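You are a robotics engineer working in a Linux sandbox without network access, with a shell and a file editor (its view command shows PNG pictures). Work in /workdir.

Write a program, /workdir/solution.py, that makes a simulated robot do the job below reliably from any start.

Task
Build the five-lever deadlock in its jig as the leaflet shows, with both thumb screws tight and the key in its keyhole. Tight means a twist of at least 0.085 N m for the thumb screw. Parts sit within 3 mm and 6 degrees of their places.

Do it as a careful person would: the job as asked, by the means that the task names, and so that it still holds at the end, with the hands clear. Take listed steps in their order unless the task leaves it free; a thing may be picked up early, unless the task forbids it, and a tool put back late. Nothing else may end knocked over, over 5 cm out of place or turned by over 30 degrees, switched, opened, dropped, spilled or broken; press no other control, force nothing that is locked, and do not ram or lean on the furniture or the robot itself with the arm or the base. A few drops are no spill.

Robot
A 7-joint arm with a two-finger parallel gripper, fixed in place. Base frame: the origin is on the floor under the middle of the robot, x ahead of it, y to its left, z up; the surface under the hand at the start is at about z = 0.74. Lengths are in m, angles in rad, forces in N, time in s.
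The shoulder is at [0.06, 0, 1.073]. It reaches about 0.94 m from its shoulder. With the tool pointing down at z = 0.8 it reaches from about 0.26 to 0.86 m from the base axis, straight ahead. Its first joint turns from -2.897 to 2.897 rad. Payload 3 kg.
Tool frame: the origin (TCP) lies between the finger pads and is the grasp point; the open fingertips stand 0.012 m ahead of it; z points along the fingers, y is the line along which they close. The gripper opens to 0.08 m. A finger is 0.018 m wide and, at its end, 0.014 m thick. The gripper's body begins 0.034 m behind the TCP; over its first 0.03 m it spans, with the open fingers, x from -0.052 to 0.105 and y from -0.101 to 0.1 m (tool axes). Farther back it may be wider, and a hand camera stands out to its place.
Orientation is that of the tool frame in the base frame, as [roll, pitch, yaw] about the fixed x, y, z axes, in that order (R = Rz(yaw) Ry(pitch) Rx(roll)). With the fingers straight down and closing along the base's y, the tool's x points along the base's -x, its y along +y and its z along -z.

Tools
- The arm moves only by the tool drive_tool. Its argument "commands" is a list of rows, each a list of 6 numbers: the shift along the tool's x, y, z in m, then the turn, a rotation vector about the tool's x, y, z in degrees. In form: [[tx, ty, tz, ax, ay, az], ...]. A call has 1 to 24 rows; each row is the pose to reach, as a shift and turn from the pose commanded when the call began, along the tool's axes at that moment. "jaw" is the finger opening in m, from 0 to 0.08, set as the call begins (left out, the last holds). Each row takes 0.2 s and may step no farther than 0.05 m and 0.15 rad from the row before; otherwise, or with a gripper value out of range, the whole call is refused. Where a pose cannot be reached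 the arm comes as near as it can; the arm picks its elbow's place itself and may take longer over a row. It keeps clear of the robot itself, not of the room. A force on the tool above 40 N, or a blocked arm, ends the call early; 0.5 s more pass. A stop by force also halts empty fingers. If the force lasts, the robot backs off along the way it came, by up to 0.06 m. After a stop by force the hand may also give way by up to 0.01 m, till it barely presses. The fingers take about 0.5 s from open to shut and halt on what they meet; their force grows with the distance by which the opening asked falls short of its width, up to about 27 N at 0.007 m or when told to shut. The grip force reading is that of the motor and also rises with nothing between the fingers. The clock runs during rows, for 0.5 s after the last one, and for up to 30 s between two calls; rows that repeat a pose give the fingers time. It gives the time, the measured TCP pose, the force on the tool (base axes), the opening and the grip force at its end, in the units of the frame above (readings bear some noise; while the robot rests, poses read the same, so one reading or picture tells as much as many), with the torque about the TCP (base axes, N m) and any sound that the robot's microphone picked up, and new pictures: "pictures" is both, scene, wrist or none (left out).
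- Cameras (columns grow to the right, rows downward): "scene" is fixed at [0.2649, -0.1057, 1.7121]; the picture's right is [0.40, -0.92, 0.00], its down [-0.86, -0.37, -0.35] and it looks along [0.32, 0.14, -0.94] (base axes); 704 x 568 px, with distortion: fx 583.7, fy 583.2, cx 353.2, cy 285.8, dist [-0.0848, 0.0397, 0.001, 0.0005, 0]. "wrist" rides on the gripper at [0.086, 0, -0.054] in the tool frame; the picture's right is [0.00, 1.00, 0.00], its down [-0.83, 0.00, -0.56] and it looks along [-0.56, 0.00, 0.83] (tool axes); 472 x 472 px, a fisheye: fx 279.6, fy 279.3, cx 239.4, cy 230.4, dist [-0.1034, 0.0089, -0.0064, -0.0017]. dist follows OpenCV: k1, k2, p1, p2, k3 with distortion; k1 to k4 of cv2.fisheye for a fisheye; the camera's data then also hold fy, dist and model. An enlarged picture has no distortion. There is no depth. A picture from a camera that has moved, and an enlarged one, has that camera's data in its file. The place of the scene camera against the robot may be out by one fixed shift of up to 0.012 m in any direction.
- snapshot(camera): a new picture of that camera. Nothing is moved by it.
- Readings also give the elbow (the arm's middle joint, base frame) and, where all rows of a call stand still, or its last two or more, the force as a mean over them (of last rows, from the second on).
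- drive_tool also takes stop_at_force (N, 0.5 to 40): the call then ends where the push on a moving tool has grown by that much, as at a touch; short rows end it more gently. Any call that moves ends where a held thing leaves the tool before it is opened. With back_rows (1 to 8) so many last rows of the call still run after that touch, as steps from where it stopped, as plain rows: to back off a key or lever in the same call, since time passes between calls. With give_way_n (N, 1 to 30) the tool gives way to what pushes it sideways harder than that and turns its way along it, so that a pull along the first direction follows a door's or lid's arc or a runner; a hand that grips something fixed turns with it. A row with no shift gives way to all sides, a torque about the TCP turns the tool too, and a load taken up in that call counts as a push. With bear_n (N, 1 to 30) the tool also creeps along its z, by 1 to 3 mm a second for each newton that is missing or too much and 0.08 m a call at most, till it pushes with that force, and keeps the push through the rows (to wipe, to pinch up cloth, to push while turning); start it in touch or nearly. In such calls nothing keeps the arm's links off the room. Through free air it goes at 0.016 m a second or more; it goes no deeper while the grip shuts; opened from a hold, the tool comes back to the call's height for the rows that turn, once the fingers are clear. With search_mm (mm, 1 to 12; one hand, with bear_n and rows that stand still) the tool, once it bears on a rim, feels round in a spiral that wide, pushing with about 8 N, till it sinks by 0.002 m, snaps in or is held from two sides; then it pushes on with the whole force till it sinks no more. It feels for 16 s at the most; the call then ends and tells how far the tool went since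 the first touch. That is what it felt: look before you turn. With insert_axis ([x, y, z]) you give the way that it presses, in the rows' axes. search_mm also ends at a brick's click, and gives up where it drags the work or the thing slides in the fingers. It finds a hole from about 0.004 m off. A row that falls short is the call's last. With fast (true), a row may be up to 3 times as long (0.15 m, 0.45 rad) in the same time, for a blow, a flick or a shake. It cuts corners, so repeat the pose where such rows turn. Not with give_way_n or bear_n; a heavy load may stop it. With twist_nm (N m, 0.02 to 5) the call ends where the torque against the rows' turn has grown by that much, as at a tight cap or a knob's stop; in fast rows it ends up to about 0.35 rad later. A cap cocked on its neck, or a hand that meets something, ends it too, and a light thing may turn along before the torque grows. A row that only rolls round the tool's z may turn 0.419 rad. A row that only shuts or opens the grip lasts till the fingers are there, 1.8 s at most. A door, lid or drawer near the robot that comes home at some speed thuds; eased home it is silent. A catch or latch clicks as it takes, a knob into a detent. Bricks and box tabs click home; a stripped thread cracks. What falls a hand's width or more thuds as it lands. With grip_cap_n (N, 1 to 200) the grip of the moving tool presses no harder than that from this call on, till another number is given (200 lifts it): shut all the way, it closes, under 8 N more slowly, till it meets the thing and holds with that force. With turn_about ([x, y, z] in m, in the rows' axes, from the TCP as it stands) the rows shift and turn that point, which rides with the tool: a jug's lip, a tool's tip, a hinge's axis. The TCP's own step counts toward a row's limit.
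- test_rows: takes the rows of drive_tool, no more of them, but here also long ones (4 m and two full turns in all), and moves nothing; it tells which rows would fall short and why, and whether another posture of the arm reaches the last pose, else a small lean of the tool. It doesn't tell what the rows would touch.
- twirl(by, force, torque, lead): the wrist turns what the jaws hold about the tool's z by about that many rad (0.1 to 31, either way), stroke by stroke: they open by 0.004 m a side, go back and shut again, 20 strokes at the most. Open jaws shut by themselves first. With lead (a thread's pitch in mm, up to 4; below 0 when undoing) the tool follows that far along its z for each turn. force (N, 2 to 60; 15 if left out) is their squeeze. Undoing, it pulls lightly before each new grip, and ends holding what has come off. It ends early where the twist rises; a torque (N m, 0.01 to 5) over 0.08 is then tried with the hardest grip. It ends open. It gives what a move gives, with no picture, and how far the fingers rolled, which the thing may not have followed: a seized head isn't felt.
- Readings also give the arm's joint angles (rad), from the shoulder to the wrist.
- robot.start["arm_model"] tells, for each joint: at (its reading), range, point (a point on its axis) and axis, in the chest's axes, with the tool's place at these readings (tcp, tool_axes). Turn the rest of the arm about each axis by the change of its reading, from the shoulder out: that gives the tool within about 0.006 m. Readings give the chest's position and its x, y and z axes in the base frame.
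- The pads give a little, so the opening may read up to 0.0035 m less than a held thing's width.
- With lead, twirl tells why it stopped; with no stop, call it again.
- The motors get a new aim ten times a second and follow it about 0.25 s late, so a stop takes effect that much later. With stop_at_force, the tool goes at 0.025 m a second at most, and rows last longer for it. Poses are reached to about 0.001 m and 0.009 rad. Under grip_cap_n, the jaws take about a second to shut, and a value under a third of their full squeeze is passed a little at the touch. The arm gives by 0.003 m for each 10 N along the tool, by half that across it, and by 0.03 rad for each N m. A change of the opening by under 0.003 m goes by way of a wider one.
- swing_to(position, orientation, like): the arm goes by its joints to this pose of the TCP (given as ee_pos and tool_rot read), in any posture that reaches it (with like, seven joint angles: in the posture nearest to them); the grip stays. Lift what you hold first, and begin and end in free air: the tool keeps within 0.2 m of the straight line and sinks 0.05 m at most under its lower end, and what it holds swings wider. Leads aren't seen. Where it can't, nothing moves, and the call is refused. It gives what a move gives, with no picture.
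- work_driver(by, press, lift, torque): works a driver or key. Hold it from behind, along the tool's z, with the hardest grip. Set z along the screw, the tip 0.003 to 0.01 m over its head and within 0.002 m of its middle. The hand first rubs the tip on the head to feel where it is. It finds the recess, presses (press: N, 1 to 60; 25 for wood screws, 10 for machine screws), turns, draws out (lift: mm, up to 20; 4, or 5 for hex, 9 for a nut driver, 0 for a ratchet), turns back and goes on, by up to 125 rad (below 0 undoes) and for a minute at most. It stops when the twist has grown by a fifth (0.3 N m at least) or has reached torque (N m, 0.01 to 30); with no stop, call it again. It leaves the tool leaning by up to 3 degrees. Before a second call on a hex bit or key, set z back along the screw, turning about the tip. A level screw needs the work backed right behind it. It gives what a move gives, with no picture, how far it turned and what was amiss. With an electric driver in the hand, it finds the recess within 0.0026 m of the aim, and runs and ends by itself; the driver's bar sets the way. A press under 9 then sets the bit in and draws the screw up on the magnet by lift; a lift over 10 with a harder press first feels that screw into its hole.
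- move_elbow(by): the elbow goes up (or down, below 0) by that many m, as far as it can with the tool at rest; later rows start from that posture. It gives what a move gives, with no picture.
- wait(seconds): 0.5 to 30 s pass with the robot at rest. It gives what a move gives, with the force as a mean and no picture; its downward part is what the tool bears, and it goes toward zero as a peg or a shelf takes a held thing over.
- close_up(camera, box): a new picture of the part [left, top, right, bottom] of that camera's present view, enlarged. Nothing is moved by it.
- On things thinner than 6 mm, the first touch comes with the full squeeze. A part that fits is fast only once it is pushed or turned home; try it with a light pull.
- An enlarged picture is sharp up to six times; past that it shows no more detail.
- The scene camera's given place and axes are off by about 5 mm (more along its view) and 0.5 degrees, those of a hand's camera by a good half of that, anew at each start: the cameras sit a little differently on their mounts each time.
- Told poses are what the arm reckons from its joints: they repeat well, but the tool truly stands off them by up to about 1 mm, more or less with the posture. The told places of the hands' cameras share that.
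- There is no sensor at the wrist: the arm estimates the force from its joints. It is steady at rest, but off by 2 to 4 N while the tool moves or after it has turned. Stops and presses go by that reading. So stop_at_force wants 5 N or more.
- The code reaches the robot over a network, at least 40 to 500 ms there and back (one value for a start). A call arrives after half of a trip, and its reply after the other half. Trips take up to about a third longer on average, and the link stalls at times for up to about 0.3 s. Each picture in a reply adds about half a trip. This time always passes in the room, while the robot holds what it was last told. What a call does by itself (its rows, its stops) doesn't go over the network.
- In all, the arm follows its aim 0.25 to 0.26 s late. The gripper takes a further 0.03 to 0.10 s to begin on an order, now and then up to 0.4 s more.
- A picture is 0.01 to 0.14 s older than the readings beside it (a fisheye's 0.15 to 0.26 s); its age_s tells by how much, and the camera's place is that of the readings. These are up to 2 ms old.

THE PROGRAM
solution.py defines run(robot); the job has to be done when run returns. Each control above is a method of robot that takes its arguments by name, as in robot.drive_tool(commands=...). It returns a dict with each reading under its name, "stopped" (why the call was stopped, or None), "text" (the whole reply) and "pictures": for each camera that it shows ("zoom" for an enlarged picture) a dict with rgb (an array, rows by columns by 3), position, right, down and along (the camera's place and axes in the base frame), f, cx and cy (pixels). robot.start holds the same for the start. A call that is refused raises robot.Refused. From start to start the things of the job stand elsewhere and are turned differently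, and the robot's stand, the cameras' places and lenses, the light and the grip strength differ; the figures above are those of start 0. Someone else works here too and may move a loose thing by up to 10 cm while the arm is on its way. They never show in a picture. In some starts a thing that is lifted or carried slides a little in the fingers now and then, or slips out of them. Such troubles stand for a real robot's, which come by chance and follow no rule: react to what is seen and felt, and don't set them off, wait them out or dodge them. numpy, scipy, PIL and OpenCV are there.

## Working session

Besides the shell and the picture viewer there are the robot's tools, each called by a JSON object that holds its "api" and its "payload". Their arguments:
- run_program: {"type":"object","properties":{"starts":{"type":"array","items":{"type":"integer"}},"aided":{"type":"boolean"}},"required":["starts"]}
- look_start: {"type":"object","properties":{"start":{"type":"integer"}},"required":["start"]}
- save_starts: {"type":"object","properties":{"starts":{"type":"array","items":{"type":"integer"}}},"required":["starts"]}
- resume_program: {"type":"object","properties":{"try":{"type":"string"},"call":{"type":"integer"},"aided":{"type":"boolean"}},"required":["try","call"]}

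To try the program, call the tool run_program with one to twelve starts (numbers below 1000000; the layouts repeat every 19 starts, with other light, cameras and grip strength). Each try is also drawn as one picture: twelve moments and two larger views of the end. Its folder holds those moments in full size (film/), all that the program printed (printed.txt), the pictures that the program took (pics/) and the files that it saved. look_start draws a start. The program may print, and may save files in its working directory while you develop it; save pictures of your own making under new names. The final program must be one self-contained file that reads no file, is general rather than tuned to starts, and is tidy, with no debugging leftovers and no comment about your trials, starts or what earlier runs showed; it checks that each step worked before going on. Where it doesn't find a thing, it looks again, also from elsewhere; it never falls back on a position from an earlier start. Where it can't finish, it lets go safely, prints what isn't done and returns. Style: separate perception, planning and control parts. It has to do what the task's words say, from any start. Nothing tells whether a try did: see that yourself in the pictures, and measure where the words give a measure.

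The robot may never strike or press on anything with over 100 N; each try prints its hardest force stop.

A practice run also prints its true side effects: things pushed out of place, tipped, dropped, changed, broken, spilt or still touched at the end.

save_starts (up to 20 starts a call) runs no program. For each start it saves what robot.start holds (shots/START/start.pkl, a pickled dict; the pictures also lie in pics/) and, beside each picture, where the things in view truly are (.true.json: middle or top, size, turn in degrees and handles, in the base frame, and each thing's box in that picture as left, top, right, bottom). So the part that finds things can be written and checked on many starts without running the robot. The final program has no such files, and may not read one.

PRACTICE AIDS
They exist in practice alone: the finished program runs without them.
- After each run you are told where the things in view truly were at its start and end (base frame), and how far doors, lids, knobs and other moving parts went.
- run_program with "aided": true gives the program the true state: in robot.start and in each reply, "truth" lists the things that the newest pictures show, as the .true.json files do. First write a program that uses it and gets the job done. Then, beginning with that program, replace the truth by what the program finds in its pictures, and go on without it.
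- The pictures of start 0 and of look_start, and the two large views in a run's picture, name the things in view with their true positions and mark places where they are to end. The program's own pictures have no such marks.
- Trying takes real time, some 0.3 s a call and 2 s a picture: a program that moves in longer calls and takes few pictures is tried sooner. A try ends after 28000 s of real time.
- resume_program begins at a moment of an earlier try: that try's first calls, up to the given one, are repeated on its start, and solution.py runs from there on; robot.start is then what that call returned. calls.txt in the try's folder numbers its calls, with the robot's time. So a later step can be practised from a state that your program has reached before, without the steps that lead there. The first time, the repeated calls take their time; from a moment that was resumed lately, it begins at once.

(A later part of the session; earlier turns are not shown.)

```bash
cd /workdir && wc -l src/*.py dev/*.py && cat src/a_head.py src/b_shapes.py
```

```text
   368 src/a_head.py
   185 src/b_shapes.py
   389 src/c_see.py
   318 src/d_plan.py
   106 src/e_control.py
   243 src/f_job.py
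    53 dev/base0.py
    42 dev/cal0.py
    30 dev/col.py
    42 dev/core.py
    64 dev/core1.py
    28 dev/fit1.py
    21 dev/fit2.py
    35 dev/fit3.py
    43 dev/fit4.py
    63 dev/hooks.py
    22 dev/lay.py
    41 dev/meas.py
    36 dev/plan_t.py
     5 dev/q.py
    10 dev/show.py
    19 dev/t.py
    34 dev/x1.py
  2197 total
"""Builds the five-lever deadlock in its jig.

The file has five parts: geometry, the shapes of the things, perception,
planning and control, followed by the job that ties them together.
Lengths are in mm and poses are 4 x 4 matrices; only Arm speaks in metres.
"""
from dataclasses import dataclass
from functools import cached_property, lru_cache
from itertools import product

import cv2
import numpy as np
from scipy.spatial.transform import Rotation

# =============================================================================
# Geometry
# =============================================================================

EX, EY, EZ = np.eye(3)


def unit(v):
    return v / np.maximum(np.linalg.norm(v, axis=-1, keepdims=True), 1e-12)


def dot(a, b):
    return np.einsum("...i,...i->...", a, b)


def frame(rotation, position=(0, 0, 0)):
    pose = np.eye(4)
    pose[:3, :3], pose[:3, 3] = rotation, position
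    return pose


def shift(x=0.0, y=0.0, z=0.0):
    return frame(np.eye(3), (x, y, z))


def turn(axis, degrees):
    return frame(cv2.Rodrigues(np.asarray(axis, float) * np.radians(degrees))[0])


def inverse(pose):
    return frame(pose[:3, :3].T, -pose[:3, :3].T @ pose[:3, 3])


def apply(pose, points):
    return np.asarray(points) @ pose[:3, :3].T + pose[:3, 3]


def nudged(pose, step):
    """The pose shifted by step[:3] and turned about its own origin by step[3:]."""
    rotation = cv2.Rodrigues(np.array(step[3:], float))[0]
    return frame(rotation @ pose[:3, :3], pose[:3, 3] + step[:3])


def step_between(start, end):
    """The step for which nudged(start, step) is end."""
    rotation = Rotation.from_matrix(end[:3, :3] @ start[:3, :3].T)
    return np.r_[end[:3, 3] - start[:3, 3], rotation.as_rotvec()]


def separation(a, b):
    """How far two poses are apart, in mm and in degrees."""
    step = step_between(a, b)
    return np.linalg.norm(step[:3]), np.degrees(np.linalg.norm(step[3:]))


def angle(a, b):
    return np.degrees(np.arccos(np.clip(dot(unit(a), unit(b)), -1, 1)))


def heading(v):
    return np.degrees(np.arctan2(v[1], v[0]))


def wrap(degrees):
    return (degrees + 180) % 360 - 180


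def swing(a, b):
    """The smallest turn that brings direction a onto direction b."""
    axis = np.cross(a, b)
    if np.linalg.norm(axis) < 1e-6:
        axis = np.cross(a, EX if abs(a[0]) < 0.7 else EY)
    return turn(unit(axis), angle(a, b))


def near_box(points, corners, margin):
    return ((points > corners.min(0) - margin) & (points < corners.max(0) + margin)).all(1)


def circle(x, y, diameter, corners=24):
    t = np.arange(corners) * 2 * np.pi / corners
    return np.c_[x + diameter / 2 * np.cos(t), y + diameter / 2 * np.sin(t)]


def rectangle(x0, x1, y0, y1, radius=0.0):
    """Anticlockwise from the corner (x1, y1); a rounded corner has two facets."""
    corners = [(x1 - radius, y1 - radius), (x0 + radius, y1 - radius),
               (x0 + radius, y0 + radius), (x1 - radius, y0 + radius)]
    if not radius:
        return corners
    return [(x + radius * np.cos(t), y + radius * np.sin(t))
            for k, (x, y) in enumerate(corners) for t in np.radians(90 * k + np.array([0, 45, 90]))]


class Prism:
    """An outline with holes, drawn out from z0 to z1; top is the outline at z1 if it tapers."""

    BORDER = 4.0

    def __init__(self, outline, z0, z1, material, holes=(), top=None, pose=np.eye(4)):
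        self.z0, self.z1, self.material, self.pose = z0, z1, material, pose
        self.to_local = inverse(pose)
        self.rings = []
        for k, ring in enumerate([outline, *holes]):
            low = np.array(ring, float)
            high = np.array(top, float) if top is not None and k == 0 else low
            if (cv2.contourArea(low.astype("f4"), oriented=True) > 0) != (k == 0):
                low, high = low[::-1], high[::-1]
            self.rings.append((low, high))

    @cached_property
    def _field(self):
        """Signed distance to the outline on a grid, with the grid's corner and pitch."""
        rings = [(low + high) / 2 for low, high in self.rings]
        corner = rings[0].min(0) - self.BORDER
        extent = rings[0].max(0) + self.BORDER - corner
        pitch = max(0.08, extent.max() / 900)
        mask = np.zeros((np.ceil(extent / pitch).astype(int) + 1)[::-1], np.uint8)
        cv2.fillPoly(mask, [np.round((r - corner) / pitch).astype(np.int32) for r in rings], 1)
        outside, inside = (cv2.distanceTransform(m, cv2.DIST_L2, 5) for m in (1 - mask, mask))
        return (outside - np.maximum(inside - 1, 0)) * pitch, corner, pitch

    def _outline_distance(self, xy):
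        grid, corner, pitch = self._field
        cell = (xy - corner) / pitch + 0.5
        column = np.clip(cell[..., 0], 0, grid.shape[1] - 1)
        row = np.clip(cell[..., 1], 0, grid.shape[0] - 1)
        beyond = np.hypot(cell[..., 0] - column, cell[..., 1] - row) * pitch
        return grid[row.astype(int), column.astype(int)] + beyond

    def distance(self, points):
        local = apply(self.to_local, points)
        across = self._outline_distance(local[..., :2])
        along = np.maximum(self.z0 - local[..., 2], local[..., 2] - self.z1)
        return np.where((across > 0) & (along > 0), np.hypot(across, along), np.maximum(across, along))

    def hides(self, points, eye, margin=0.0):
        """Which of the points this prism hides from the eye."""
        grid, corner, pitch = self._field
        start = apply(self.to_local, points)
        ray = apply(self.to_local, eye) - start + 1e-9
        low = np.r_[corner + self.BORDER, self.z0] - margin
        high = np.r_[corner + np.array(grid.shape[::-1]) * pitch - self.BORDER, self.z1] + margin
        a, b = (low - start) / ray, (high - start) / ray
        enter = np.maximum(np.minimum(a, b).max(1), 0)
        leave = np.minimum(np.maximum(a, b).min(1), 1)
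        hidden = leave > enter
        if hidden.any():
            t = np.linspace(enter[hidden], leave[hidden], 16, axis=1)[..., None]
            path = start[hidden, None, :2] + t * ray[hidden, None, :2]
            hidden[hidden] = self._outline_distance(path).min(1) < margin
        return hidden

    def edges(self):
        """Rows of start, end and the normals of the two faces that meet there."""
        rows = []
        for low, high in self.rings:
            low, high = np.c_[low, np.full(len(low), self.z0)], np.c_[high, np.full(len(low), self.z1)]
            side = unit(np.cross(np.roll(low, -1, 0) - low, high - low))
            up = np.tile(EZ, (len(low), 1))
            rows.append(np.stack([high, np.roll(high, -1, 0), up, side], 1))
            if self.z1 - self.z0 > 0.5:
                rows.append(np.stack([low, np.roll(low, -1, 0), -up, side], 1))
                rows.append(np.stack([low, high, np.roll(side, 1, 0), side], 1))
        rows = np.concatenate(rows) @ self.pose[:3, :3].T
        rows[:, :2] += self.pose[:3, 3]
        return rows

    @cached_property
    def corners(self):
        return np.unique(self.edges()[:, 0].round(2), axis=0)

    def skin(self, spacing):
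        """Points spread over the faces, and the normals there."""
        outline = self.rings[0][1]
        counts = np.ceil(np.ptp(outline, axis=0) / spacing).astype(int)
        axes = [np.linspace(a, b, 2 * n + 1)[1::2] for a, b, n in zip(outline.min(0), outline.max(0), counts)]
        flat = np.stack(np.meshgrid(*axes), -1).reshape(-1, 2)
        flat = flat[self._outline_distance(flat) < -0.3]
        rows = [(*xy, z, 0, 0, sign) for z, sign in ((self.z0, -1), (self.z1, 1)) for xy in flat]
        levels = np.linspace(0, 1, 2 * int(np.ceil((self.z1 - self.z0 - 0.5) / spacing)) + 1)[1::2]
        for (low, high), level in product(self.rings, levels):
            ring = low + level * (high - low)
            run = np.roll(ring, -1, 0) - ring
            ends = np.cumsum(np.linalg.norm(run, axis=1))
            for s in np.arange(spacing / 2, ends[-1], spacing):
                k = np.searchsorted(ends, s)
                way = unit(run[k])
                xy = ring[k] + run[k] - way * (ends[k] - s)
                rows.append((*xy, self.z0 + level * (self.z1 - self.z0), way[1], -way[0], 0))
        rows = np.array(rows, float).reshape(-1, 6)
        return apply(self.pose, rows[:, :3]), rows[:, 3:] @ self.pose[:3, :3].T


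def block(x0, x1, y0, y1, z0, z1, material="plain"):
    return Prism(rectangle(x0, x1, y0, y1), z0, z1, material)


def rod(x, y, diameter, z0, z1, material, top=None, bore=None):
    return Prism(circle(x, y, diameter), z0, z1, material,
                 holes=[circle(x, y, bore)] if bore else (), top=circle(x, y, top) if top else None)


class Table:
    """Equally long arrays, one row for each sample; indexing picks rows."""

    def __init__(self, **columns):
        self.__dict__.update(columns)

    def __getitem__(self, rows):
        return Table(**{name: column[rows] for name, column in self.__dict__.items()})

    def __len__(self):
        return len(self.point)

    def thinned(self, most):
        return self if len(self) <= most else self[np.linspace(0, len(self) - 1, most).astype(int)]


class Shape:
    """A rigid thing made of prisms."""

    def __init__(self, *prisms, spacing=1.0):
        self.prisms, self.spacing = prisms, spacing

    def distance(self, points, enough):
        near = [(prism, points[near_box(points, prism.corners, enough)]) for prism in self.prisms if len(points)]
        return min([enough, *[prism.distance(some).min() for prism, some in near if len(some)]])

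    def hides(self, points, eye, margin=0.0):
        hidden = np.zeros(len(points), bool)
        for prism in self.prisms:
            if prism.z1 - prism.z0 > 0.5:
                hidden |= prism.hides(points, eye, margin)
        return hidden

    @cached_property
    def corners(self):
        return np.concatenate([prism.corners for prism in self.prisms])

    @cached_property
    def middle(self):
        return (self.corners.min(0) + self.corners.max(0)) / 2

    @cached_property
    def radius(self):
        return np.linalg.norm(self.corners - self.middle, axis=1).max()

    @cached_property
    def hull(self):
        """Points that stand for the whole surface in tests for room."""
        return np.concatenate([self.corners, self.edges.point[::3], self.skin.point[::2]])

    def _buried(self, points, owner):
        return np.any([(prism.distance(points) < 0) & (owner != k) for k, prism in enumerate(self.prisms)], axis=0)

    @cached_property
    def edges(self):
        """Samples along the edges. normals: of the two faces; ways: where these faces lead."""
        rows = [prism.edges() for prism in self.prisms]
        owner = np.concatenate([np.full(len(r), k) for k, r in enumerate(rows)])
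        rows = np.concatenate(rows)
        length = np.linalg.norm(rows[:, 1] - rows[:, 0], axis=1)
        count = np.maximum(np.round(length / self.spacing), 1).astype(int)
        source = np.repeat(np.arange(len(rows)), count)
        share = np.concatenate([(np.arange(n) + 0.5) / n for n in count])
        start, end, first, second = rows[source].transpose(1, 0, 2)
        owner = owner[source]
        point, tangent = start + share[:, None] * (end - start), unit(end - start)
        sharp = dot(first, second) < 0.64
        printed = np.array([p.z1 - p.z0 <= 0.5 for p in self.prisms])[owner]
        covered = [self._buried(point + 0.35 * unit(way), owner) & ~printed
                   for way in (first - second, second - first, first + second)]
        filled = np.sum(covered, axis=0)
        hollow = sharp & (filled == 2) & covered[2]
        first = np.where((hollow & covered[0])[:, None], -first, first)
        second = np.where((hollow & covered[1])[:, None], -second, second)
        normals = np.stack([first, second], 1)
        ways = np.cross(tangent[:, None], normals)
        ways *= (np.sign(dot(ways, normals[:, ::-1])) * np.where(hollow, 1, -1)[:, None])[..., None]
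        normals[printed, 1] = normals[printed, 0]
        material = np.array([p.material for p in self.prisms])[owner]
        samples = Table(point=point, tangent=tangent, normals=normals, ways=ways, sharp=sharp, material=material)
        return samples[np.where(sharp, (filled == 0) | hollow, ~covered[2])]

    @cached_property
    def skin(self):
        """Samples on the faces that lie open."""
        parts = [prism.skin(2.5 * self.spacing) for prism in self.prisms]
        owner = np.concatenate([np.full(len(p), k) for k, (p, _) in enumerate(parts)])
        point, normal = (np.concatenate(column) for column in zip(*parts))
        material = np.array([p.material for p in self.prisms])[owner]
        covered = self._buried(point + 0.02 * normal, owner) | self._buried(point + 0.3 * normal, owner)
        return Table(point=point, normal=normal, material=material)[~covered]

    def edges_seen_from(self, eye, most):
        """The edge samples that show from there; way points into the face that shows best."""
        edges = self.edges
        facing = dot(edges.normals, unit(eye - edges.point)[:, None])
        shown = np.where(edges.sharp, facing.max(1) > 0.05, facing[:, 0] * facing[:, 1] < 0)
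        rows = np.flatnonzero(shown & (edges.material != "plain"))
        rows = rows[np.linspace(0, len(rows) - 1, min(len(rows), most * 3 // 2)).astype(int)]
        edges, facing = edges[rows], facing[rows]
        outward = unit(edges.normals.sum(1))
        best = edges.ways[np.arange(len(rows)), facing.argmax(1)]
        edges.way = np.where(edges.sharp[:, None], best, -outward)
        edges.lifted = edges.point + 0.3 * outward
        edges.rim = facing.min(1) < 0
        return edges[~self.hides(edges.lifted, eye)]

    def skin_seen_from(self, eye, most):
        facing = dot(self.skin.normal, unit(eye - self.skin.point)) > 0.25
        skin = self.skin[facing & (self.skin.material != "plain")].thinned(most * 3 // 2)
        return skin[~self.hides(skin.point + 0.3 * skin.normal, eye)]


@dataclass(eq=False, frozen=True)
class Thing:
    """A shape at a pose."""

    shape: Shape
    pose: np.ndarray

    @property
    def middle(self):
        return apply(self.pose, self.shape.middle)

    @property
    def bottom(self):
        return self.box[0][2]

    @property
    def tilt(self):
        return angle(self.pose[:3, 2], EZ)

    @cached_property
    def box(self):
        corners = apply(self.pose, self.shape.corners)
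        return corners.min(0), corners.max(0)

    def distance(self, points, enough):
        """How near the points come to this thing, counted up to enough."""
        local = apply(inverse(self.pose), points)
        return self.shape.distance(local[near_box(local, self.shape.corners, enough)], enough)

    def clearance(self, other, enough):
        """The same for the surface of another thing."""
        if np.max([self.box[0] - other.box[1], other.box[0] - self.box[1]]) > enough:
            return enough
        return self.distance(apply(other.pose, other.shape.hull), enough)

    def hides(self, points, eye, margin):
        back = inverse(self.pose)
        return self.shape.hides(apply(back, points), apply(back, eye), margin)


# =============================================================================
# Shapes
# =============================================================================

ALONG_X = frame([[0, 0, 1], [1, 0, 0], [0, 1, 0]])    # outline in (y, z), drawn out along x
ALONG_Y = frame([[1, 0, 0], [0, 0, -1], [0, 1, 0]])   # outline in (x, z), drawn out along -y

# Places in the case, whose origin is the middle of its underside.
WALL_TOP, FLOOR_TOP, PIN_TOP = 21.0, 2.5, 26.0
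PIVOT, DOWEL, KEYHOLE = (-26.0, 6.0), (41.0, 22.5), (0.0, -17.5)
SCREW_HOLES = (-41.0, 22.0), (41.0, -21.0)
TAIL_THICKNESS, LEVER_THICKNESS = 3.0, 2.4


def walls(half_length):
    """The outline of the walls of case or keep, with the bolt's gap toward +x."""
    inner = half_length - 2.5
    return np.array([(half_length, 16.7), *rectangle(-half_length, half_length, -30, 30, 2.6),
                     (half_length, -4.7), (inner, -4.7), *rectangle(-inner, inner, -27.5, 27.5)[::-1],
                     (inner, 16.7)])


def pin(x, y, diameter, foot, top, point):
    return rod(x, y, diameter, foot, top - 3.1, "steel"), rod(x, y, diameter, top - 3.1, top, "steel", top=point)


def lever(colour, belly, depth, neck):
    """belly: half lengths of the cut in the lever's side; neck: where the gate's two pockets join."""
    cut = [(26 - belly[0], -12), (26 - belly[1], 0.65 * depth - 12), (26, depth - 12),
           (26 + belly[1], 0.65 * depth - 12), (26 + belly[0], -12)]
    spring = [(29.2, 12), (49.05, 14.95), (48.9, 16.2), (22, 12.45), (22, 12)]
    outline = [(50, 12), *spring, *LEVER_NOSE, *cut, (50, -12)]
    gate = [(25, -2.75), (30.5, -2.75), (30.5, neck - 1.95), (35.25, neck - 1.95), (35.25, -2.75), (40.75, -2.75),
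            (40.75, 5.15), (35.25, 5.15), (35.25, neck + 1.95), (30.5, neck + 1.95), (30.5, 5.15), (25, 5.15)]
    return Shape(Prism(outline, 0, LEVER_THICKNESS, "brass", [circle(0, 0, 6.35), gate]),
                 Prism(rectangle(5.5, 20, -10, 10, 2.2), LEVER_THICKNESS, LEVER_THICKNESS + 0.1, colour),
                 spacing=0.7)


LEVER_NOSE = [(6, 12), *circle(0, 0, 16, 12)[4:9], (6, -12)]
LEVERS = {"red": lever("red", (7.85, 5.3), 2.7, 1.02), "white": lever("white", (4.0, 1.6), 0.8, -0.4),
          "blue": lever("blue", (10.85, 6.2), 4.45, 2.4), "black": lever("black", (6.2, 4.6), 1.8, 0.31),
          "green": lever("green", (9.3, 5.8), 3.5, 1.68)}
SPACER = Shape(Prism([(50, 12), *LEVER_NOSE, (50, -12)], 0, LEVER_THICKNESS, "steel",
                     [circle(0, 0, 6.4), circle(38, 0, 5.4)]), spacing=0.7)
CASE = Shape(Prism(rectangle(-50, 50, -30, 30, 2.6), 0, FLOOR_TOP, "black", [circle(*KEYHOLE, 7.2)]),
             Prism(walls(50), FLOOR_TOP, WALL_TOP, "black"),
             *[rod(x, y, 10, FLOOR_TOP, 20.8, "black", bore=5.4) for x, y in SCREW_HOLES],
             *pin(*PIVOT, 5.6, FLOOR_TOP, PIN_TOP, 3), *pin(*DOWEL, 5.6, FLOOR_TOP, PIN_TOP, 3))
KEEP = Shape(Prism(rectangle(-11, 11, -30, 30, 2.6), 0, FLOOR_TOP, "black"),
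             Prism(walls(11) * (-1, 1), FLOOR_TOP, WALL_TOP, "black"))
BOLT = Shape(Prism([(15, 10), *rectangle(-50, 50, -10, 10, 1.5)[3:9], (-21.5, -10), (-20, -6), (-12, -6),
                    (-10.4, -10), (15, -10)], 0, TAIL_THICKNESS, "brass", [rectangle(-45.25, -34, -3.25, 3.25)]),
             block(15, 50, -10, 10, 0, 15.5, "brass"), *pin(-4, 0, 4, TAIL_THICKNESS, 17.6, 2))
COVER = Shape(Prism(rectangle(-50, 50, -30, 30, 2.5), 0, 2, "steel",
                    [*[circle(x, y, 5.8) for x, y in SCREW_HOLES], circle(*PIVOT, 6.4), circle(*DOWEL, 6.4),
                     [*np.roll(circle(*KEYHOLE, 7), 4, 0)[:21], (-1.9, -26.9), (1.9, -26.9)]]))
SCREW = Shape(rod(0, 0, 3.3, 0, 0.9, "brass", top=5), rod(0, 0, 5, 0.9, 11, "brass"),
              rod(0, 0, 13.9, 11, 21, "brass"), spacing=0.5)
KEY = Shape(rod(0, 0, 6, 0, 48, "chrome"), rod(0, 0, 8.8, 25, 27.6, "chrome"),
            block(-1.4, 1.4, -8.5, 0, 2.3, 18.3, "chrome"),
            Prism(circle(0, 60, 26, 32), -2, 2, "chrome", [circle(0, 60, 13)], pose=ALONG_X), spacing=0.7)

# The work station. Its origin is where the case sits in the jig; x points to the keep, y to the leaflet.
BENCH_HEIGHT = 740.0
BENCH_TOP, TRAY_TOP, RAIL_TOP, REST_TOP = -10.0, -2.0, 5.0, 8.0
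KEY_HOLDER = (239.0, 130.0)
SCREW_HOLDERS = (143.7, 127.0), (185.7, 127.0)
JIG = Shape(block(-68.7, 96.7, -51.8, 51.8, BENCH_TOP, 0, "slate"), block(-17.07, 45.07, 38.4, 47.5, 0.3, 0.4, "white"),
            *[rod(x, y, 7.1, 0, 0.3, "steel") for x in (-62.1, 90.1) for y in (-45, 45)],
            block(-54, 82, 31, 34, 0, RAIL_TOP), block(-54, 82, -34, -31, 0, RAIL_TOP),
            block(-54, -51, -31, 31, 0, RAIL_TOP), block(79, 82, -31, 31, 0, RAIL_TOP),
            block(51, 55, -31, -7, 0, RAIL_TOP), block(51, 55, 19, 31, 0, RAIL_TOP))
TRAYS = Shape(block(-247.5, -84.5, -86, 150, BENCH_TOP, TRAY_TOP, "wood"),
              block(113, 276, -86, 150, BENCH_TOP, TRAY_TOP, "wood"),
              block(-221.5, -146, 88.5, 117.5, TRAY_TOP, REST_TOP, "black"),
              *[block(x - 20, x + 20, y - 5.35, y + 5.35, TRAY_TOP, REST_TOP, "black")
                for x in (155.6, 231.6) for y in (-42, 20, 82)],
              *[rod(x, y, 13, TRAY_TOP, 9.6, "black", bore=6) for x, y in SCREW_HOLDERS],
              Prism(rectangle(230, 248, 115, 139), TRAY_TOP, 18, "black", [rectangle(235, 243, 120, 134)]),
              spacing=3)
STATION = Shape(*JIG.prisms[:2], *TRAYS.prisms[:2], spacing=3)
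BENCH = Shape(block(-800, 800, -350, 500, -90, BENCH_TOP))
TENT = np.array([(0, 0), (192, 0), (150, 262)])
LEAFLET = Shape(Prism(TENT, -210, 210, "paper", pose=ALONG_X), spacing=8)
NEIGHBOURS = Shape(block(-600, -284, -62, 105, BENCH_TOP, 0), block(-600, -305, -45, 70, 0, 35),
                   block(-420, -355, 45, 67, 0, 66),
                   block(308, 600, -225, -65, BENCH_TOP, 18), block(390, 600, -225, -65, 0, 43),
                   Prism(TENT + (190, BENCH_TOP), -750, -310, "plain", pose=ALONG_X),
                   Prism(TENT + (28, BENCH_TOP), 340.5, 750, "plain", pose=ALONG_X))

# The hand, in the tool frame.
FINGERTIP, PAD_HALF_WIDTH = 12.0, 8.8
PALM = Shape(Prism([(-20, -36), (20, -36), (32, -95), (32, -130), (-32, -130), (-32, -95)], -101, 101, "plain",
                   pose=ALONG_Y))
HAND = Shape(*PALM.prisms, block(-52, -20, -17, 17, -80, -34), block(66, 105, -15, 15, -80, -37),
             block(20, 80, -6, 6, -102, -62), rod(0, 0, 92, -300, -100, "plain"), spacing=3)
WRIST = Shape(rod(0, 0, 120, -60, 60, "plain"), spacing=6)
OPEN_PADS = Shape(block(-9.5, 8.1, 40.3, 48.8, -5.1, 10.1, "black"), block(-9.5, 8.1, -48.8, -40.3, -5.1, 10.1, "black"),
                  spacing=0.5)


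@lru_cache(maxsize=None)
def fingers(gap):
    pad = np.array([(0, FINGERTIP), (13.4, FINGERTIP), (13.4, -4.6), (0, -4.6)])
    shank = np.array([(8, 1), (13.4, 1), (27, -20), (27, -36), (14, -36)])
    return Shape(*[Prism((profile + (gap / 2, 0)) * (side, 1), -half, half, "plain", pose=ALONG_X)
                   for profile, half in ((pad, PAD_HALF_WIDTH), (shank, 10)) for side in (1, -1)], spacing=0.8)


@dataclass(eq=False)
class Pinch:
    """A way to hold a part: the pads close along axis on point, and their tips reach depth below it.

    tilts turn the hand about that axis, skews put one finger lower than the other.
    Only a final pinch leaves room to put the part in the lock.
    """

    point: tuple
    axis: np.ndarray
    width: float
    depth: float
    tilts: tuple = (0,)
    skews: tuple = (0,)
    final: bool = True


@dataclass(eq=False)
class Part:
    """A part of the lock; attitudes are the ways it may lie about.

    seat is its pose in the built lock. It meets its guides by entry above that, and may be let go by fall above it.
    """

    name: str
    shape: Shape
    seat: np.ndarray
    entry: float
    fall: float
    attitudes: list
    pinches: list

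    @property
    def round(self):
        return self.shape is SCREW


def attitudes(axis, *degrees):
    return [turn(axis, d) for d in (0, *degrees)]


def tilts(most, step):
    return tuple(range(-most, most + 1, step))


def plate(name, shape, layer):
    height = FLOOR_TOP + TAIL_THICKNESS + layer * LEVER_THICKNESS
    return Part(name, shape, shift(*PIVOT, height), PIN_TOP - height, WALL_TOP + 3.4 - height, attitudes(EX, 35, -35),
                [*[Pinch((x, 0, 1.2), EY, 24, depth, tilts(24, 4)) for depth in (2.5, 1.5) for x in (13, 10)],
                 *[Pinch((21, 0, 1.2), EX, 58, depth, ANY_TILT, final=False) for depth in (5, 1.5)]])


ANY_TILT = tilts(180, 5)
LOCK_CASE = Part("lock case", CASE, shift(), RAIL_TOP, 1.5, attitudes(EX),
                 [Pinch((x, 0, 15), EY, 60, 7, tilts(30, 10)) for x in (0, 18, -18)])
BOLT_KEEP = Part("bolt keep", KEEP, shift(67), RAIL_TOP, 1.5, attitudes(EY),
                 [Pinch((0, 0, 15), EY, 60, 7, tilts(30, 10)), Pinch((0, 0, 10.5), EY, 60, 5, ANY_TILT, final=False),
                  Pinch((0, -17, 15), EX, 22, 7, tilts(30, 10), final=False)])
DEAD_BOLT = Part("dead bolt", BOLT, shift(16.5, PIVOT[1], FLOOR_TOP), PIN_TOP - FLOOR_TOP, 12, attitudes(EX, 35, -35),
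                 [Pinch((38.5, 0, 13), EY, 20, 3, tilts(10, 5)),
                  *[Pinch((x, 0, 8), EY, 20, 4, tilts(40, 10), tilts(20, 10), False) for x in (24, 40)],
                  *[Pinch((-4, 0, 11), turn(EZ, yaw)[:3, 0], 4, 4, tilts(40, 10), final=False) for yaw in range(0, 180, 30)]])
STACK = [plate(f"{colour} lever", shape, layer) for layer, (colour, shape) in enumerate(LEVERS.items())]
SPACER_PLATE = plate("spacer plate", SPACER, len(STACK))
COVER_PLATE = Part("cover plate", COVER, shift(z=WALL_TOP), PIN_TOP - WALL_TOP, 3.4, attitudes(EX),
                   [*[Pinch((x, 0, 1), EY, 60, depth, tilts(15, 5)) for x in (0, 12, -12) for depth in (2.3, 1.3)],
                    *[Pinch((x, 0, 1), EY, 60, 7, tilts(45, 5), tilts(6, 3), False) for x in (25, -25, 42, -42)]])
THUMB_SCREWS = [Part(f"thumb screw {k + 1}", SCREW, shift(*hole, WALL_TOP - 9), 11, 12, attitudes(EX, 90, 180),
                     [Pinch((0, 0, 18), EY, 14, 3), *[Pinch((0, 0, 16), EY, 14, depth, ANY_TILT) for depth in (6.3, 4)]])
                for k, hole in enumerate(SCREW_HOLES)]
LEVER_KEY = Part("key", KEY, shift(*KEYHOLE), WALL_TOP + 2, 3, attitudes(EY, 90, -90),
                 [Pinch((0, 0, 64), EX, 4, 8), Pinch((0, 0, 60), EY, 26, 2, ANY_TILT)])
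LEAFLET_ORDER = [LOCK_CASE, BOLT_KEEP, DEAD_BOLT, *STACK, SPACER_PLATE, COVER_PLATE, *THUMB_SCREWS, LEVER_KEY]
```

```bash
cd /workdir && cat src/c_see.py
```

```text
# =============================================================================
# Perception
# =============================================================================


def ramp(value, zero, one):
    return np.clip((value - zero) / (one - zero), 0, 1)


def sample(image, pixels):
    """The image read between its pixels; pixels has two axes before the last."""
    pixels = pixels.astype("f4")
    return cv2.remap(image, pixels[..., 0], pixels[..., 1], cv2.INTER_LINEAR, borderMode=cv2.BORDER_REPLICATE)


def camera_pose(picture):
    axes = np.column_stack([picture["right"], picture["down"], picture["along"]])
    return frame(Rotation.from_matrix(axes).as_matrix(), 1000 * np.asarray(picture["position"]))


# Colours as multiples of the bench's: ranges of log(red / green), log(blue / green) and brightness.
COLOURS = {
    "bench": [((-0.04, 0.04), (-0.05, 0.05), (0.2, 9))],
    "wood": [((0.25, 0.45), (-0.36, -0.08), (0.2, 1.6))],
    "slate": [((-0.08, 0.045), (0.1, 0.27), (0.3, 1.4))],
    "brass": [((0.05, 0.7), (-9, -0.39), (0.15, 9)), ((0.05, 0.29), (-9, -0.04), (1.45, 9))],
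    "steel": [((0.05, 0.18), (0.03, 0.19), (0.62, 9))],
    "paper": [((0.06, 0.2), (0.0, 0.19), (0.62, 9))],
    "chrome": [((0.04, 0.27), (-0.2, 0.14), (0.3, 9))],
    "white": [((0.06, 0.2), (0.0, 0.17), (0.95, 9))],
    "black": [((0.04, 0.22), (0.02, 0.25), (-1, 0.72)), ((-0.2, 0.22), (-0.12, 0.3), (-1, 0.24))],
    "red": [((0.65, 9), (-0.25, 0.3), (0.3, 9))],
    "green": [((-9, -0.2), (-0.7, -0.1), (0.3, 9))],
    "blue": [((-9, -0.2), (0.3, 9), (0.3, 9))],
}


def likeness(material, colour):
    """How much a colour, given as a multiple of the bench's, looks like the material (0 to 1)."""
    red, green, blue = np.moveaxis(np.log(colour + 0.05), -1, 0)
    measures = (red - green, 0.03), (blue - green, 0.04), (colour.max(-1), 0.1)
    return np.max([np.min([ramp(np.minimum(value - low, high - value), -soft, soft)
                           for (value, soft), (low, high) in zip(measures, ranges)], axis=0)
                   for ranges in COLOURS[material]], axis=0)


def bench_colour(rgb):
    """The commonest green of a wide picture."""
    pixels = cv2.blur(np.asarray(rgb, "f4"), (5, 5))[::4, ::4].reshape(-1, 3) + 1
    tint = np.log(pixels[:, [0, 2]] / pixels[:, 1:2])
    green = tint.sum(1) <= min(-0.12, np.percentile(tint.sum(1), 50))
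    if green.sum() < 50:
        return np.median(pixels, axis=0)
    counts, *bounds = np.histogram2d(*tint[green].T, 60, [(-0.7, 0.5)] * 2)
    peak = np.unravel_index(cv2.GaussianBlur(counts, (3, 3), 0).argmax(), counts.shape)
    mode = [bound[k] + 0.01 for bound, k in zip(bounds, peak)]
    return np.median(pixels[np.abs(tint - mode).max(1) < 0.04], axis=0)


class View:
    """An undistorted picture, where its camera stood, and the parts of the hand that were in the way."""

    def __init__(self, picture, mount_error=np.eye(4), bench_colour=1.0, hand=()):
        self.rgb = cv2.GaussianBlur(np.asarray(picture["rgb"], "f4"), (0, 0), 0.8)
        self.focus, self.centre = picture["f"], np.array([picture["cx"], picture["cy"]])
        self.told_pose = camera_pose(picture)
        self.pose = self.told_pose @ mount_error
        self.bench_colour, self.hand = bench_colour, hand

    @property
    def eye(self):
        return self.pose[:3, 3]

    @cached_property
    def colour(self):
        return (self.rgb / self.bench_colour).astype("f4")

    @cached_property
    def gradient(self):
        """Colour slopes along columns and rows, in multiples of what grain alone gives."""
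        slopes = [cv2.Sobel(self.rgb, cv2.CV_32F, dx, 1 - dx, scale=1 / 8) for dx in (1, 0)]
        grain = np.percentile(np.linalg.norm(slopes[0][::3, ::3], axis=2), 35)
        floor = 0.25 + 1.6 * grain + 0.004 * self.rgb.mean(2, keepdims=True)
        return [(slope / floor).astype("f4") for slope in slopes]

    def project(self, points):
        local = apply(inverse(self.pose), points)
        return local[..., :2] / np.maximum(local[..., 2:], 1) * self.focus + self.centre

    def scale(self, points):
        """Pixels per mm at these points."""
        return self.focus / np.maximum(dot(points - self.eye, self.pose[:3, 2]), 1)

    def border(self, pixels):
        """How far inside the picture these pixels are."""
        return np.minimum(pixels, np.array(self.rgb.shape[1::-1]) - 1 - pixels).min(-1)

    def without(self, things):
        """The picture's colours with the hand and these things painted over in the bench's colour."""
        colour = self.colour.copy()
        for thing in (*things, *self.hand):
            for prism in thing.shape.prisms:
                corners = np.clip(self.project(apply(thing.pose, prism.corners)), -2e4, 2e4)
                cv2.fillConvexPoly(colour, cv2.convexHull(corners.astype(np.int32)), (1, 1, 1))
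        return colour

    def shows(self, points, others=()):
        """Which points are in the picture and hidden neither by the hand nor by the other things."""
        shown = self.border(self.project(points)) > 2
        for thing, margin in [*zip(self.hand, [1.0] * len(self.hand)), *zip(others, [0.0] * len(others))]:
            if shown.any():
                ahead = points[shown] + (0 if margin else 3) * unit(self.eye - points[shown])
                shown[shown] = ~thing.hides(ahead, self.eye, margin)
        return shown

    def agreement(self, materials, pixels):
        """The likeness of each row of pixels to the material of that row."""
        colours = sample(self.colour, pixels)
        result = np.zeros(pixels.shape[:2])
        for material in set(materials):
            result[materials == material] = likeness(material, colours[materials == material])
        return result


class EdgeScan:
    """The picture edges found on short lines across the edges of a thing, up to reach mm to each side."""

    BINS = 81
    CAMERA_PLAY = 0.3

    def __init__(self, sights, others, reach, most):
        """sights: pairs of a thing and a view of it."""
        self.offsets = np.linspace(-reach, reach, self.BINS)
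        self.views = [view for _, view in sights]
        scans = [self._scan(thing, view, others, most) for thing, view in sights]
        self.sight = np.concatenate([np.full(len(scan[0]), k) for k, scan in enumerate(scans)])
        self.point, self.across, self.blur, self.nearest, self.weight = map(np.concatenate, zip(*scans))

    def __len__(self):
        return len(self.point)

    def _scan(self, thing, view, others, most):
        edges = thing.shape.edges_seen_from(apply(inverse(thing.pose), view.eye), most)
        edges = edges[view.shows(apply(thing.pose, edges.lifted), others)].thinned(most)
        point = apply(thing.pose, edges.point)
        if not len(point):
            return point, point, np.zeros(0), np.zeros((0, self.BINS)), np.zeros((0, self.BINS))
        tangent, way = edges.tangent @ thing.pose[:3, :3].T, edges.way @ thing.pose[:3, :3].T
        across = unit(np.cross(tangent, point - view.eye))
        across *= np.where(dot(across, way) > 0, -1, 1)[:, None]
        line = view.project(point[:, None] + self.offsets[:, None] * across[:, None])
        along = unit(view.project(point + 0.05 * tangent) - view.project(point))[:, None]
        normal = along[..., ::-1] * (1, -1)
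        normal *= np.sign(dot(normal, line[:, -1:] - line[:, :1]))[..., None]
        dx, dy = (sum(sample(slope, line + k * along) for k in (-1.5, 0, 1.5)) / 3 for slope in view.gradient)
        steep, askew = (np.linalg.norm(dx * d[..., :1] + dy * d[..., 1:], axis=2) for d in (normal, along))
        strength = np.maximum(steep - 1.5 * askew, 0) ** 2
        weight = 0.8 * strength / (1 + strength) + 0.2 * strength / (25 + strength)
        weight *= 0.35 + 0.65 * view.agreement(edges.material, line - 2.2 * normal)
        return point, across, np.maximum(0.25, 0.9 / view.scale(point)), *self._nearest_peaks(steep, weight)

    def _nearest_peaks(self, steep, weight):
        before, after = np.roll(steep, 1, 1), np.roll(steep, -1, 1)
        peak = (steep > before) & (steep >= after) & (weight > 0.2)
        peak[:, [0, -1]] = False
        fraction = np.clip(0.5 * (before - after) / np.minimum(before - 2 * steep + after, -1e-6), -1, 1)
        place = self.offsets + fraction * (self.offsets[1] - self.offsets[0])
        bins = np.arange(self.BINS)
        left = np.maximum.accumulate(np.where(peak, bins, -1000), 1)
        right = np.minimum.accumulate(np.where(peak, bins, 1000)[:, ::-1], 1)[:, ::-1]
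        chosen = np.clip(np.where(bins - left <= right - bins, left, right), 0, self.BINS - 1)
        return np.take_along_axis(place, chosen, 1), np.take_along_axis(weight * peak, chosen, 1)

    def slopes(self, anchor):
        """How far each sample moves across its edge for shifts and turns along the anchor's axes."""
        across = self.across @ anchor[:3, :3]
        return np.c_[across, np.cross(apply(inverse(anchor), self.point), across)]

    def camera_slopes(self):
        """The same for shifts and turns of each view's camera."""
        return [-self.slopes(view.pose) * (self.sight == k)[:, None] for k, view in enumerate(self.views)]

    def misses(self, moves):
        """For samples moved that far: the way to the nearest picture edge, and that edge's weight."""
        bins = (moves - self.offsets[0]) / (self.offsets[1] - self.offsets[0]) + 0.5
        cells = np.clip(bins, 0, self.BINS - 1).astype(int) + self.BINS * np.arange(len(self))
        return self.nearest.ravel()[cells] - moves, self.weight.ravel()[cells]

    def support(self, moves):
        miss, weight = self.misses(moves)
        return weight * np.exp(-0.5 * (miss / np.maximum(self.blur, self.offsets[-1] / 10)) ** 2)

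    def solve(self, slopes, state, starts, loose):
        """The change of the unknowns that fits best, and the share of the samples that bears it out.

        The unknowns are counted in standard deviations and now stand at state. The cameras of the
        first loose views may stand a little off their told places.
        """
        reach, unknowns = self.offsets[-1], len(state)
        slopes = np.hstack([slopes, *[self.CAMERA_PLAY * s[:, :2] for s in self.camera_slopes()[:loose]]])
        state = np.r_[state, np.zeros(2 * loose)]
        spread = np.minimum(1, 0.3 * reach / np.maximum(np.sqrt((slopes ** 2).mean(0)), 1e-9))
        change = np.random.default_rng(0).normal(size=(starts, len(state))) * spread
        change[0] = 0
        for share in np.geomspace(0.3, 0.06, 7):
            moves = change @ slopes.T
            miss, weight = self.misses(moves)
            tolerance = np.maximum(self.blur, share * reach)
            weight = weight / (1 + (miss / tolerance) ** 2) ** 2 * 150 / (len(self) * tolerance ** 2)
            normal = (weight[:, None] * slopes.T) @ slopes + np.eye(len(state))
            change = np.linalg.solve(normal, ((weight * (miss + moves)) @ slopes - state)[..., None])[..., 0]
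        support = self.support(change @ slopes.T).mean(1)
        best = np.argmax(support - 0.003 * ((state + change) ** 2).sum(1))
        return change[best, :unknowns], support[best]


def slack(shifts, turns):
    """Standard deviations of a pose, from three in mm and three in degrees."""
    return np.r_[shifts, np.radians(turns)]


def moved(pose, anchor, step):
    """The pose after a step along and about the anchor's axes."""
    return anchor @ nudged(np.eye(4), step) @ inverse(anchor) @ pose


@dataclass(eq=False, frozen=True)
class Sighting(Thing):
    """A fitted pose, with the shares of the shape's edges and faces that the pictures bear out."""

    edges: float = 0.0
    faces: float = 0.0

    @property
    def quality(self):
        return self.edges * ramp(self.faces, 0.1, 0.7)


def face_agreement(thing, views, others):
    """The share of the visible faces that has the right colour, for the material that does worst."""
    materials, values = [], []
    for view in views:
        skin = thing.shape.skin_seen_from(apply(inverse(thing.pose), view.eye), 150)
        skin = skin[view.shows(apply(thing.pose, skin.point), others)]
        if len(skin):
            materials += list(skin.material)
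            values += list(view.agreement(skin.material, view.project(apply(thing.pose, skin.point))[:, None])[:, 0])
    materials, values = np.array(materials), np.array(values)
    return min((values[materials == m].mean() for m in set(materials) if np.mean(materials == m) > 0.1), default=0.0)


def fit(shape, pose, views, others, deviation, reach, anchor=None):
    """The pose near the given one at which the shape's edges lie on those of the pictures."""
    anchor = shift(*apply(pose, shape.middle)) if anchor is None else anchor
    state, thing = np.zeros(6), Thing(shape, pose)
    for length, starts in ((reach, 48), (max(reach / 2, 1.5), 16), (1.5, 4)):
        scan = EdgeScan([(thing, view) for view in views], others, length, 220)
        if len(scan) < 25:
            return Sighting(shape, pose)
        slopes = scan.slopes(anchor @ shift(*(state * deviation)[:3])) * deviation
        change, support = scan.solve(slopes, state, starts, len(views) if len(views) > 1 else 0)
        state += change
        thing = Thing(shape, moved(pose, anchor, state * deviation))
    return Sighting(shape, thing.pose, support, face_agreement(thing, views, others))


def calibrate(jig_pose, jig_views, pads, pad_views):
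    """Fits the jig and the error of the hand camera's mount together, and corrects the views."""
    deviation = np.r_[slack((6, 6, 4), (0.1, 0.1, 2)), slack((2.5, 2.5, 5), (0.3, 0.3, 0.3))]
    state, jig = np.zeros(12), Thing(JIG, jig_pose)
    for reach, starts in ((9, 200), (6, 100), (3, 40), (1.5, 10), (1.5, 1)):
        scan = EdgeScan([(jig, view) for view in jig_views] + [(pads, view) for view in pad_views], (), reach, 250)
        on_jig = scan.sight[:, None] < len(jig_views)
        slopes = np.c_[scan.slopes(jig.pose) * on_jig, sum(scan.camera_slopes())] * deviation
        change, support = scan.solve(slopes, state, starts, 0)
        state += change
        jig = Thing(JIG, moved(jig_pose, jig_pose, (state * deviation)[:6]))
        mount_error = nudged(np.eye(4), (state * deviation)[6:])
        for view in scan.views:
            view.pose = view.told_pose @ mount_error
    return Sighting(JIG, jig.pose, support, face_agreement(jig, jig_views, ())), mount_error


class Chart:
    """What some views show of a level rectangle, as if seen from straight above."""

    def __init__(self, views, plane, half_size, ignored=()):
        self.views, self.plane, self.half_size = views, plane, np.array(half_size, float)
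        self.pictures = [view.without(ignored) for view in views]

    def colours(self, height, pitch):
        x, y = np.meshgrid(*[np.arange(-half, half, pitch) for half in self.half_size])
        points = apply(self.plane, np.stack([x, y, np.full_like(x, height)], -1))
        colours, best = np.ones(points.shape, "f4"), np.zeros(x.shape)
        for view, picture in zip(self.views, self.pictures):
            pixels = view.project(points)
            border = view.border(pixels)
            better = border > best
            colours[better], best[better] = sample(picture, pixels)[better], border[better]
        return colours

    def views_of(self, point, radius):
        """The view that shows this place best, and the next one if it shows enough of it."""
        margins = {view: view.border(view.project(point)) / view.scale(point) for view in self.views}
        best, *others = sorted(margins, key=margins.get, reverse=True)
        return [best] + [view for view in others if margins[view] > 0.7 * radius][:2]

    def guesses(self, shape, attitude, yaws, count):
        """The poses in this attitude at which the shape's colours are met best."""
        pitch = np.clip(shape.radius / 24, 1.3, 6)
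        skin = shape.skin_seen_from(1e4 * attitude[2, :3], 4000)
        points = apply(attitude, skin.point - shape.middle)
        lift = -apply(attitude, shape.corners - shape.middle)[:, 2].min()
        colours = self.colours(lift + points[:, 2].mean(), pitch)
        names, counts = np.unique(skin.material, return_counts=True)
        maps = {names[k]: likeness(names[k], colours).astype("f4")
                for k in np.argsort(-counts) if counts[k] > 0.1 * len(skin)}
        scores = np.array([self._match(maps, skin.material, apply(turn(EZ, yaw), points) / pitch) for yaw in yaws])
        poses = []
        while len(poses) < count and scores.max() > 0.2:
            k, row, column = np.unravel_index(scores.argmax(), scores.shape)
            place = np.array([column, row]) * pitch - self.half_size
            poses.append(self.plane @ shift(*place, lift) @ turn(EZ, yaws[k]) @ attitude @ shift(*-shape.middle))
            scores[abs(wrap(yaws - yaws[k])) < 50, max(row - 9, 0):row + 10, max(column - 9, 0):column + 10] = 0
        return poses

    @staticmethod
    def _match(maps, materials, cells):
        """For each place: how well every material is met, while the main one ends at the outline."""
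        half = int(np.abs(cells[:, :2]).max()) + 7
        columns, rows = np.round(cells[:, :2] + half).astype(int).T
        kernels = {name: np.zeros((2 * half + 1,) * 2, "f4") for name in maps}
        for name, kernel in kernels.items():
            np.add.at(kernel, (rows[materials == name], columns[materials == name]), 1 / np.sum(materials == name))
        gap = cv2.distanceTransform((sum(kernels.values()) == 0).astype(np.uint8), cv2.DIST_L2, 3)
        ring = (gap > 2.5) & (gap < 5.5)
        kernels[next(iter(maps))] -= 0.7 * ring / ring.sum()
        return np.min([cv2.filter2D(maps[name], -1, kernels[name], borderType=cv2.BORDER_CONSTANT)
                       for name in maps], axis=0)


def find_station(view):
    """The pose of the work station, by the jig between its two trays; None if it is not in the picture."""
    chart = Chart([view], shift(300, 0, BENCH_HEIGHT), (800, 1100))
    guesses = chart.guesses(STATION, np.eye(4), np.arange(0, 360, 5), 2)
    found = max((fit(STATION, pose, [view], (), slack((12, 12, 0.1), (0.01, 0.01, 3)), 25) for pose in guesses),
                key=lambda sighting: sighting.quality, default=None)
    return found.pose if found and found.quality > 0.25 else None


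def find_leaflet(views, station):
    """The leaflet stands somewhere behind the jig; it is found by the lower margin of its sheet."""
    chart = Chart(views, station @ shift(0, 230, BENCH_TOP), (480, 130))
    margin = Shape(block(-210, 210, 0, 20, 0, 1, "paper"), block(-210, 210, -15, 0, 0, 1, "bench"), spacing=2)
    guesses = chart.guesses(margin, np.eye(4), np.arange(-20, 21, 2), 2)
    found = max((fit(LEAFLET, pose, views, (), slack((15, 6, 0.1), (0.01, 0.01, 2)), 20) for pose in guesses),
                key=lambda sighting: sighting.edges, default=None)
    return found if found and found.edges > 0.3 else None


def along_ray(shape, pose, views, others):
    """The pose, slid along the first view's line of sight to where the other views agree with it best."""
    ray = unit(views[0].eye - apply(pose, shape.middle))
    slides = np.arange(-36, 37, 6)
    scores = np.array([face_agreement(Thing(shape, shift(*slide * ray) @ pose), views[1:], others) for slide in slides])
    best = np.flatnonzero(scores >= scores.max() - 0.05)
    return shift(*slides[best[len(best) // 2]] * ray) @ pose


def search(part, chart, others, hints=()):
    """The best sighting of the part, from the hinted poses and those that the chart suggests."""
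    shape, loose = part.shape, slack((5, 5, 8), (7, 7, 8))

    def views_of(pose):
        return chart.views_of(apply(pose, shape.middle), shape.radius)

    found = [fit(shape, pose, views_of(pose), others, loose, 7) for pose in hints]
    for attitude in part.attitudes:
        yaws = np.arange(0, 360, 360 if part.round and abs(attitude[2, 2]) > 0.99 else 12)
        for pose in chart.guesses(shape, attitude, yaws, 3):
            views = views_of(pose)
            sighting = fit(shape, pose, views[:1], others if len(views) == 1 else (), loose, 7)
            if len(views) == 1:
                found.append(sighting)
            elif sighting.quality > 0.25:
                found.append(fit(shape, along_ray(shape, sighting.pose, views, ()), views, others, loose, 7))
    return max(found, key=lambda sighting: sighting.quality, default=Sighting(shape, np.eye(4)))
```

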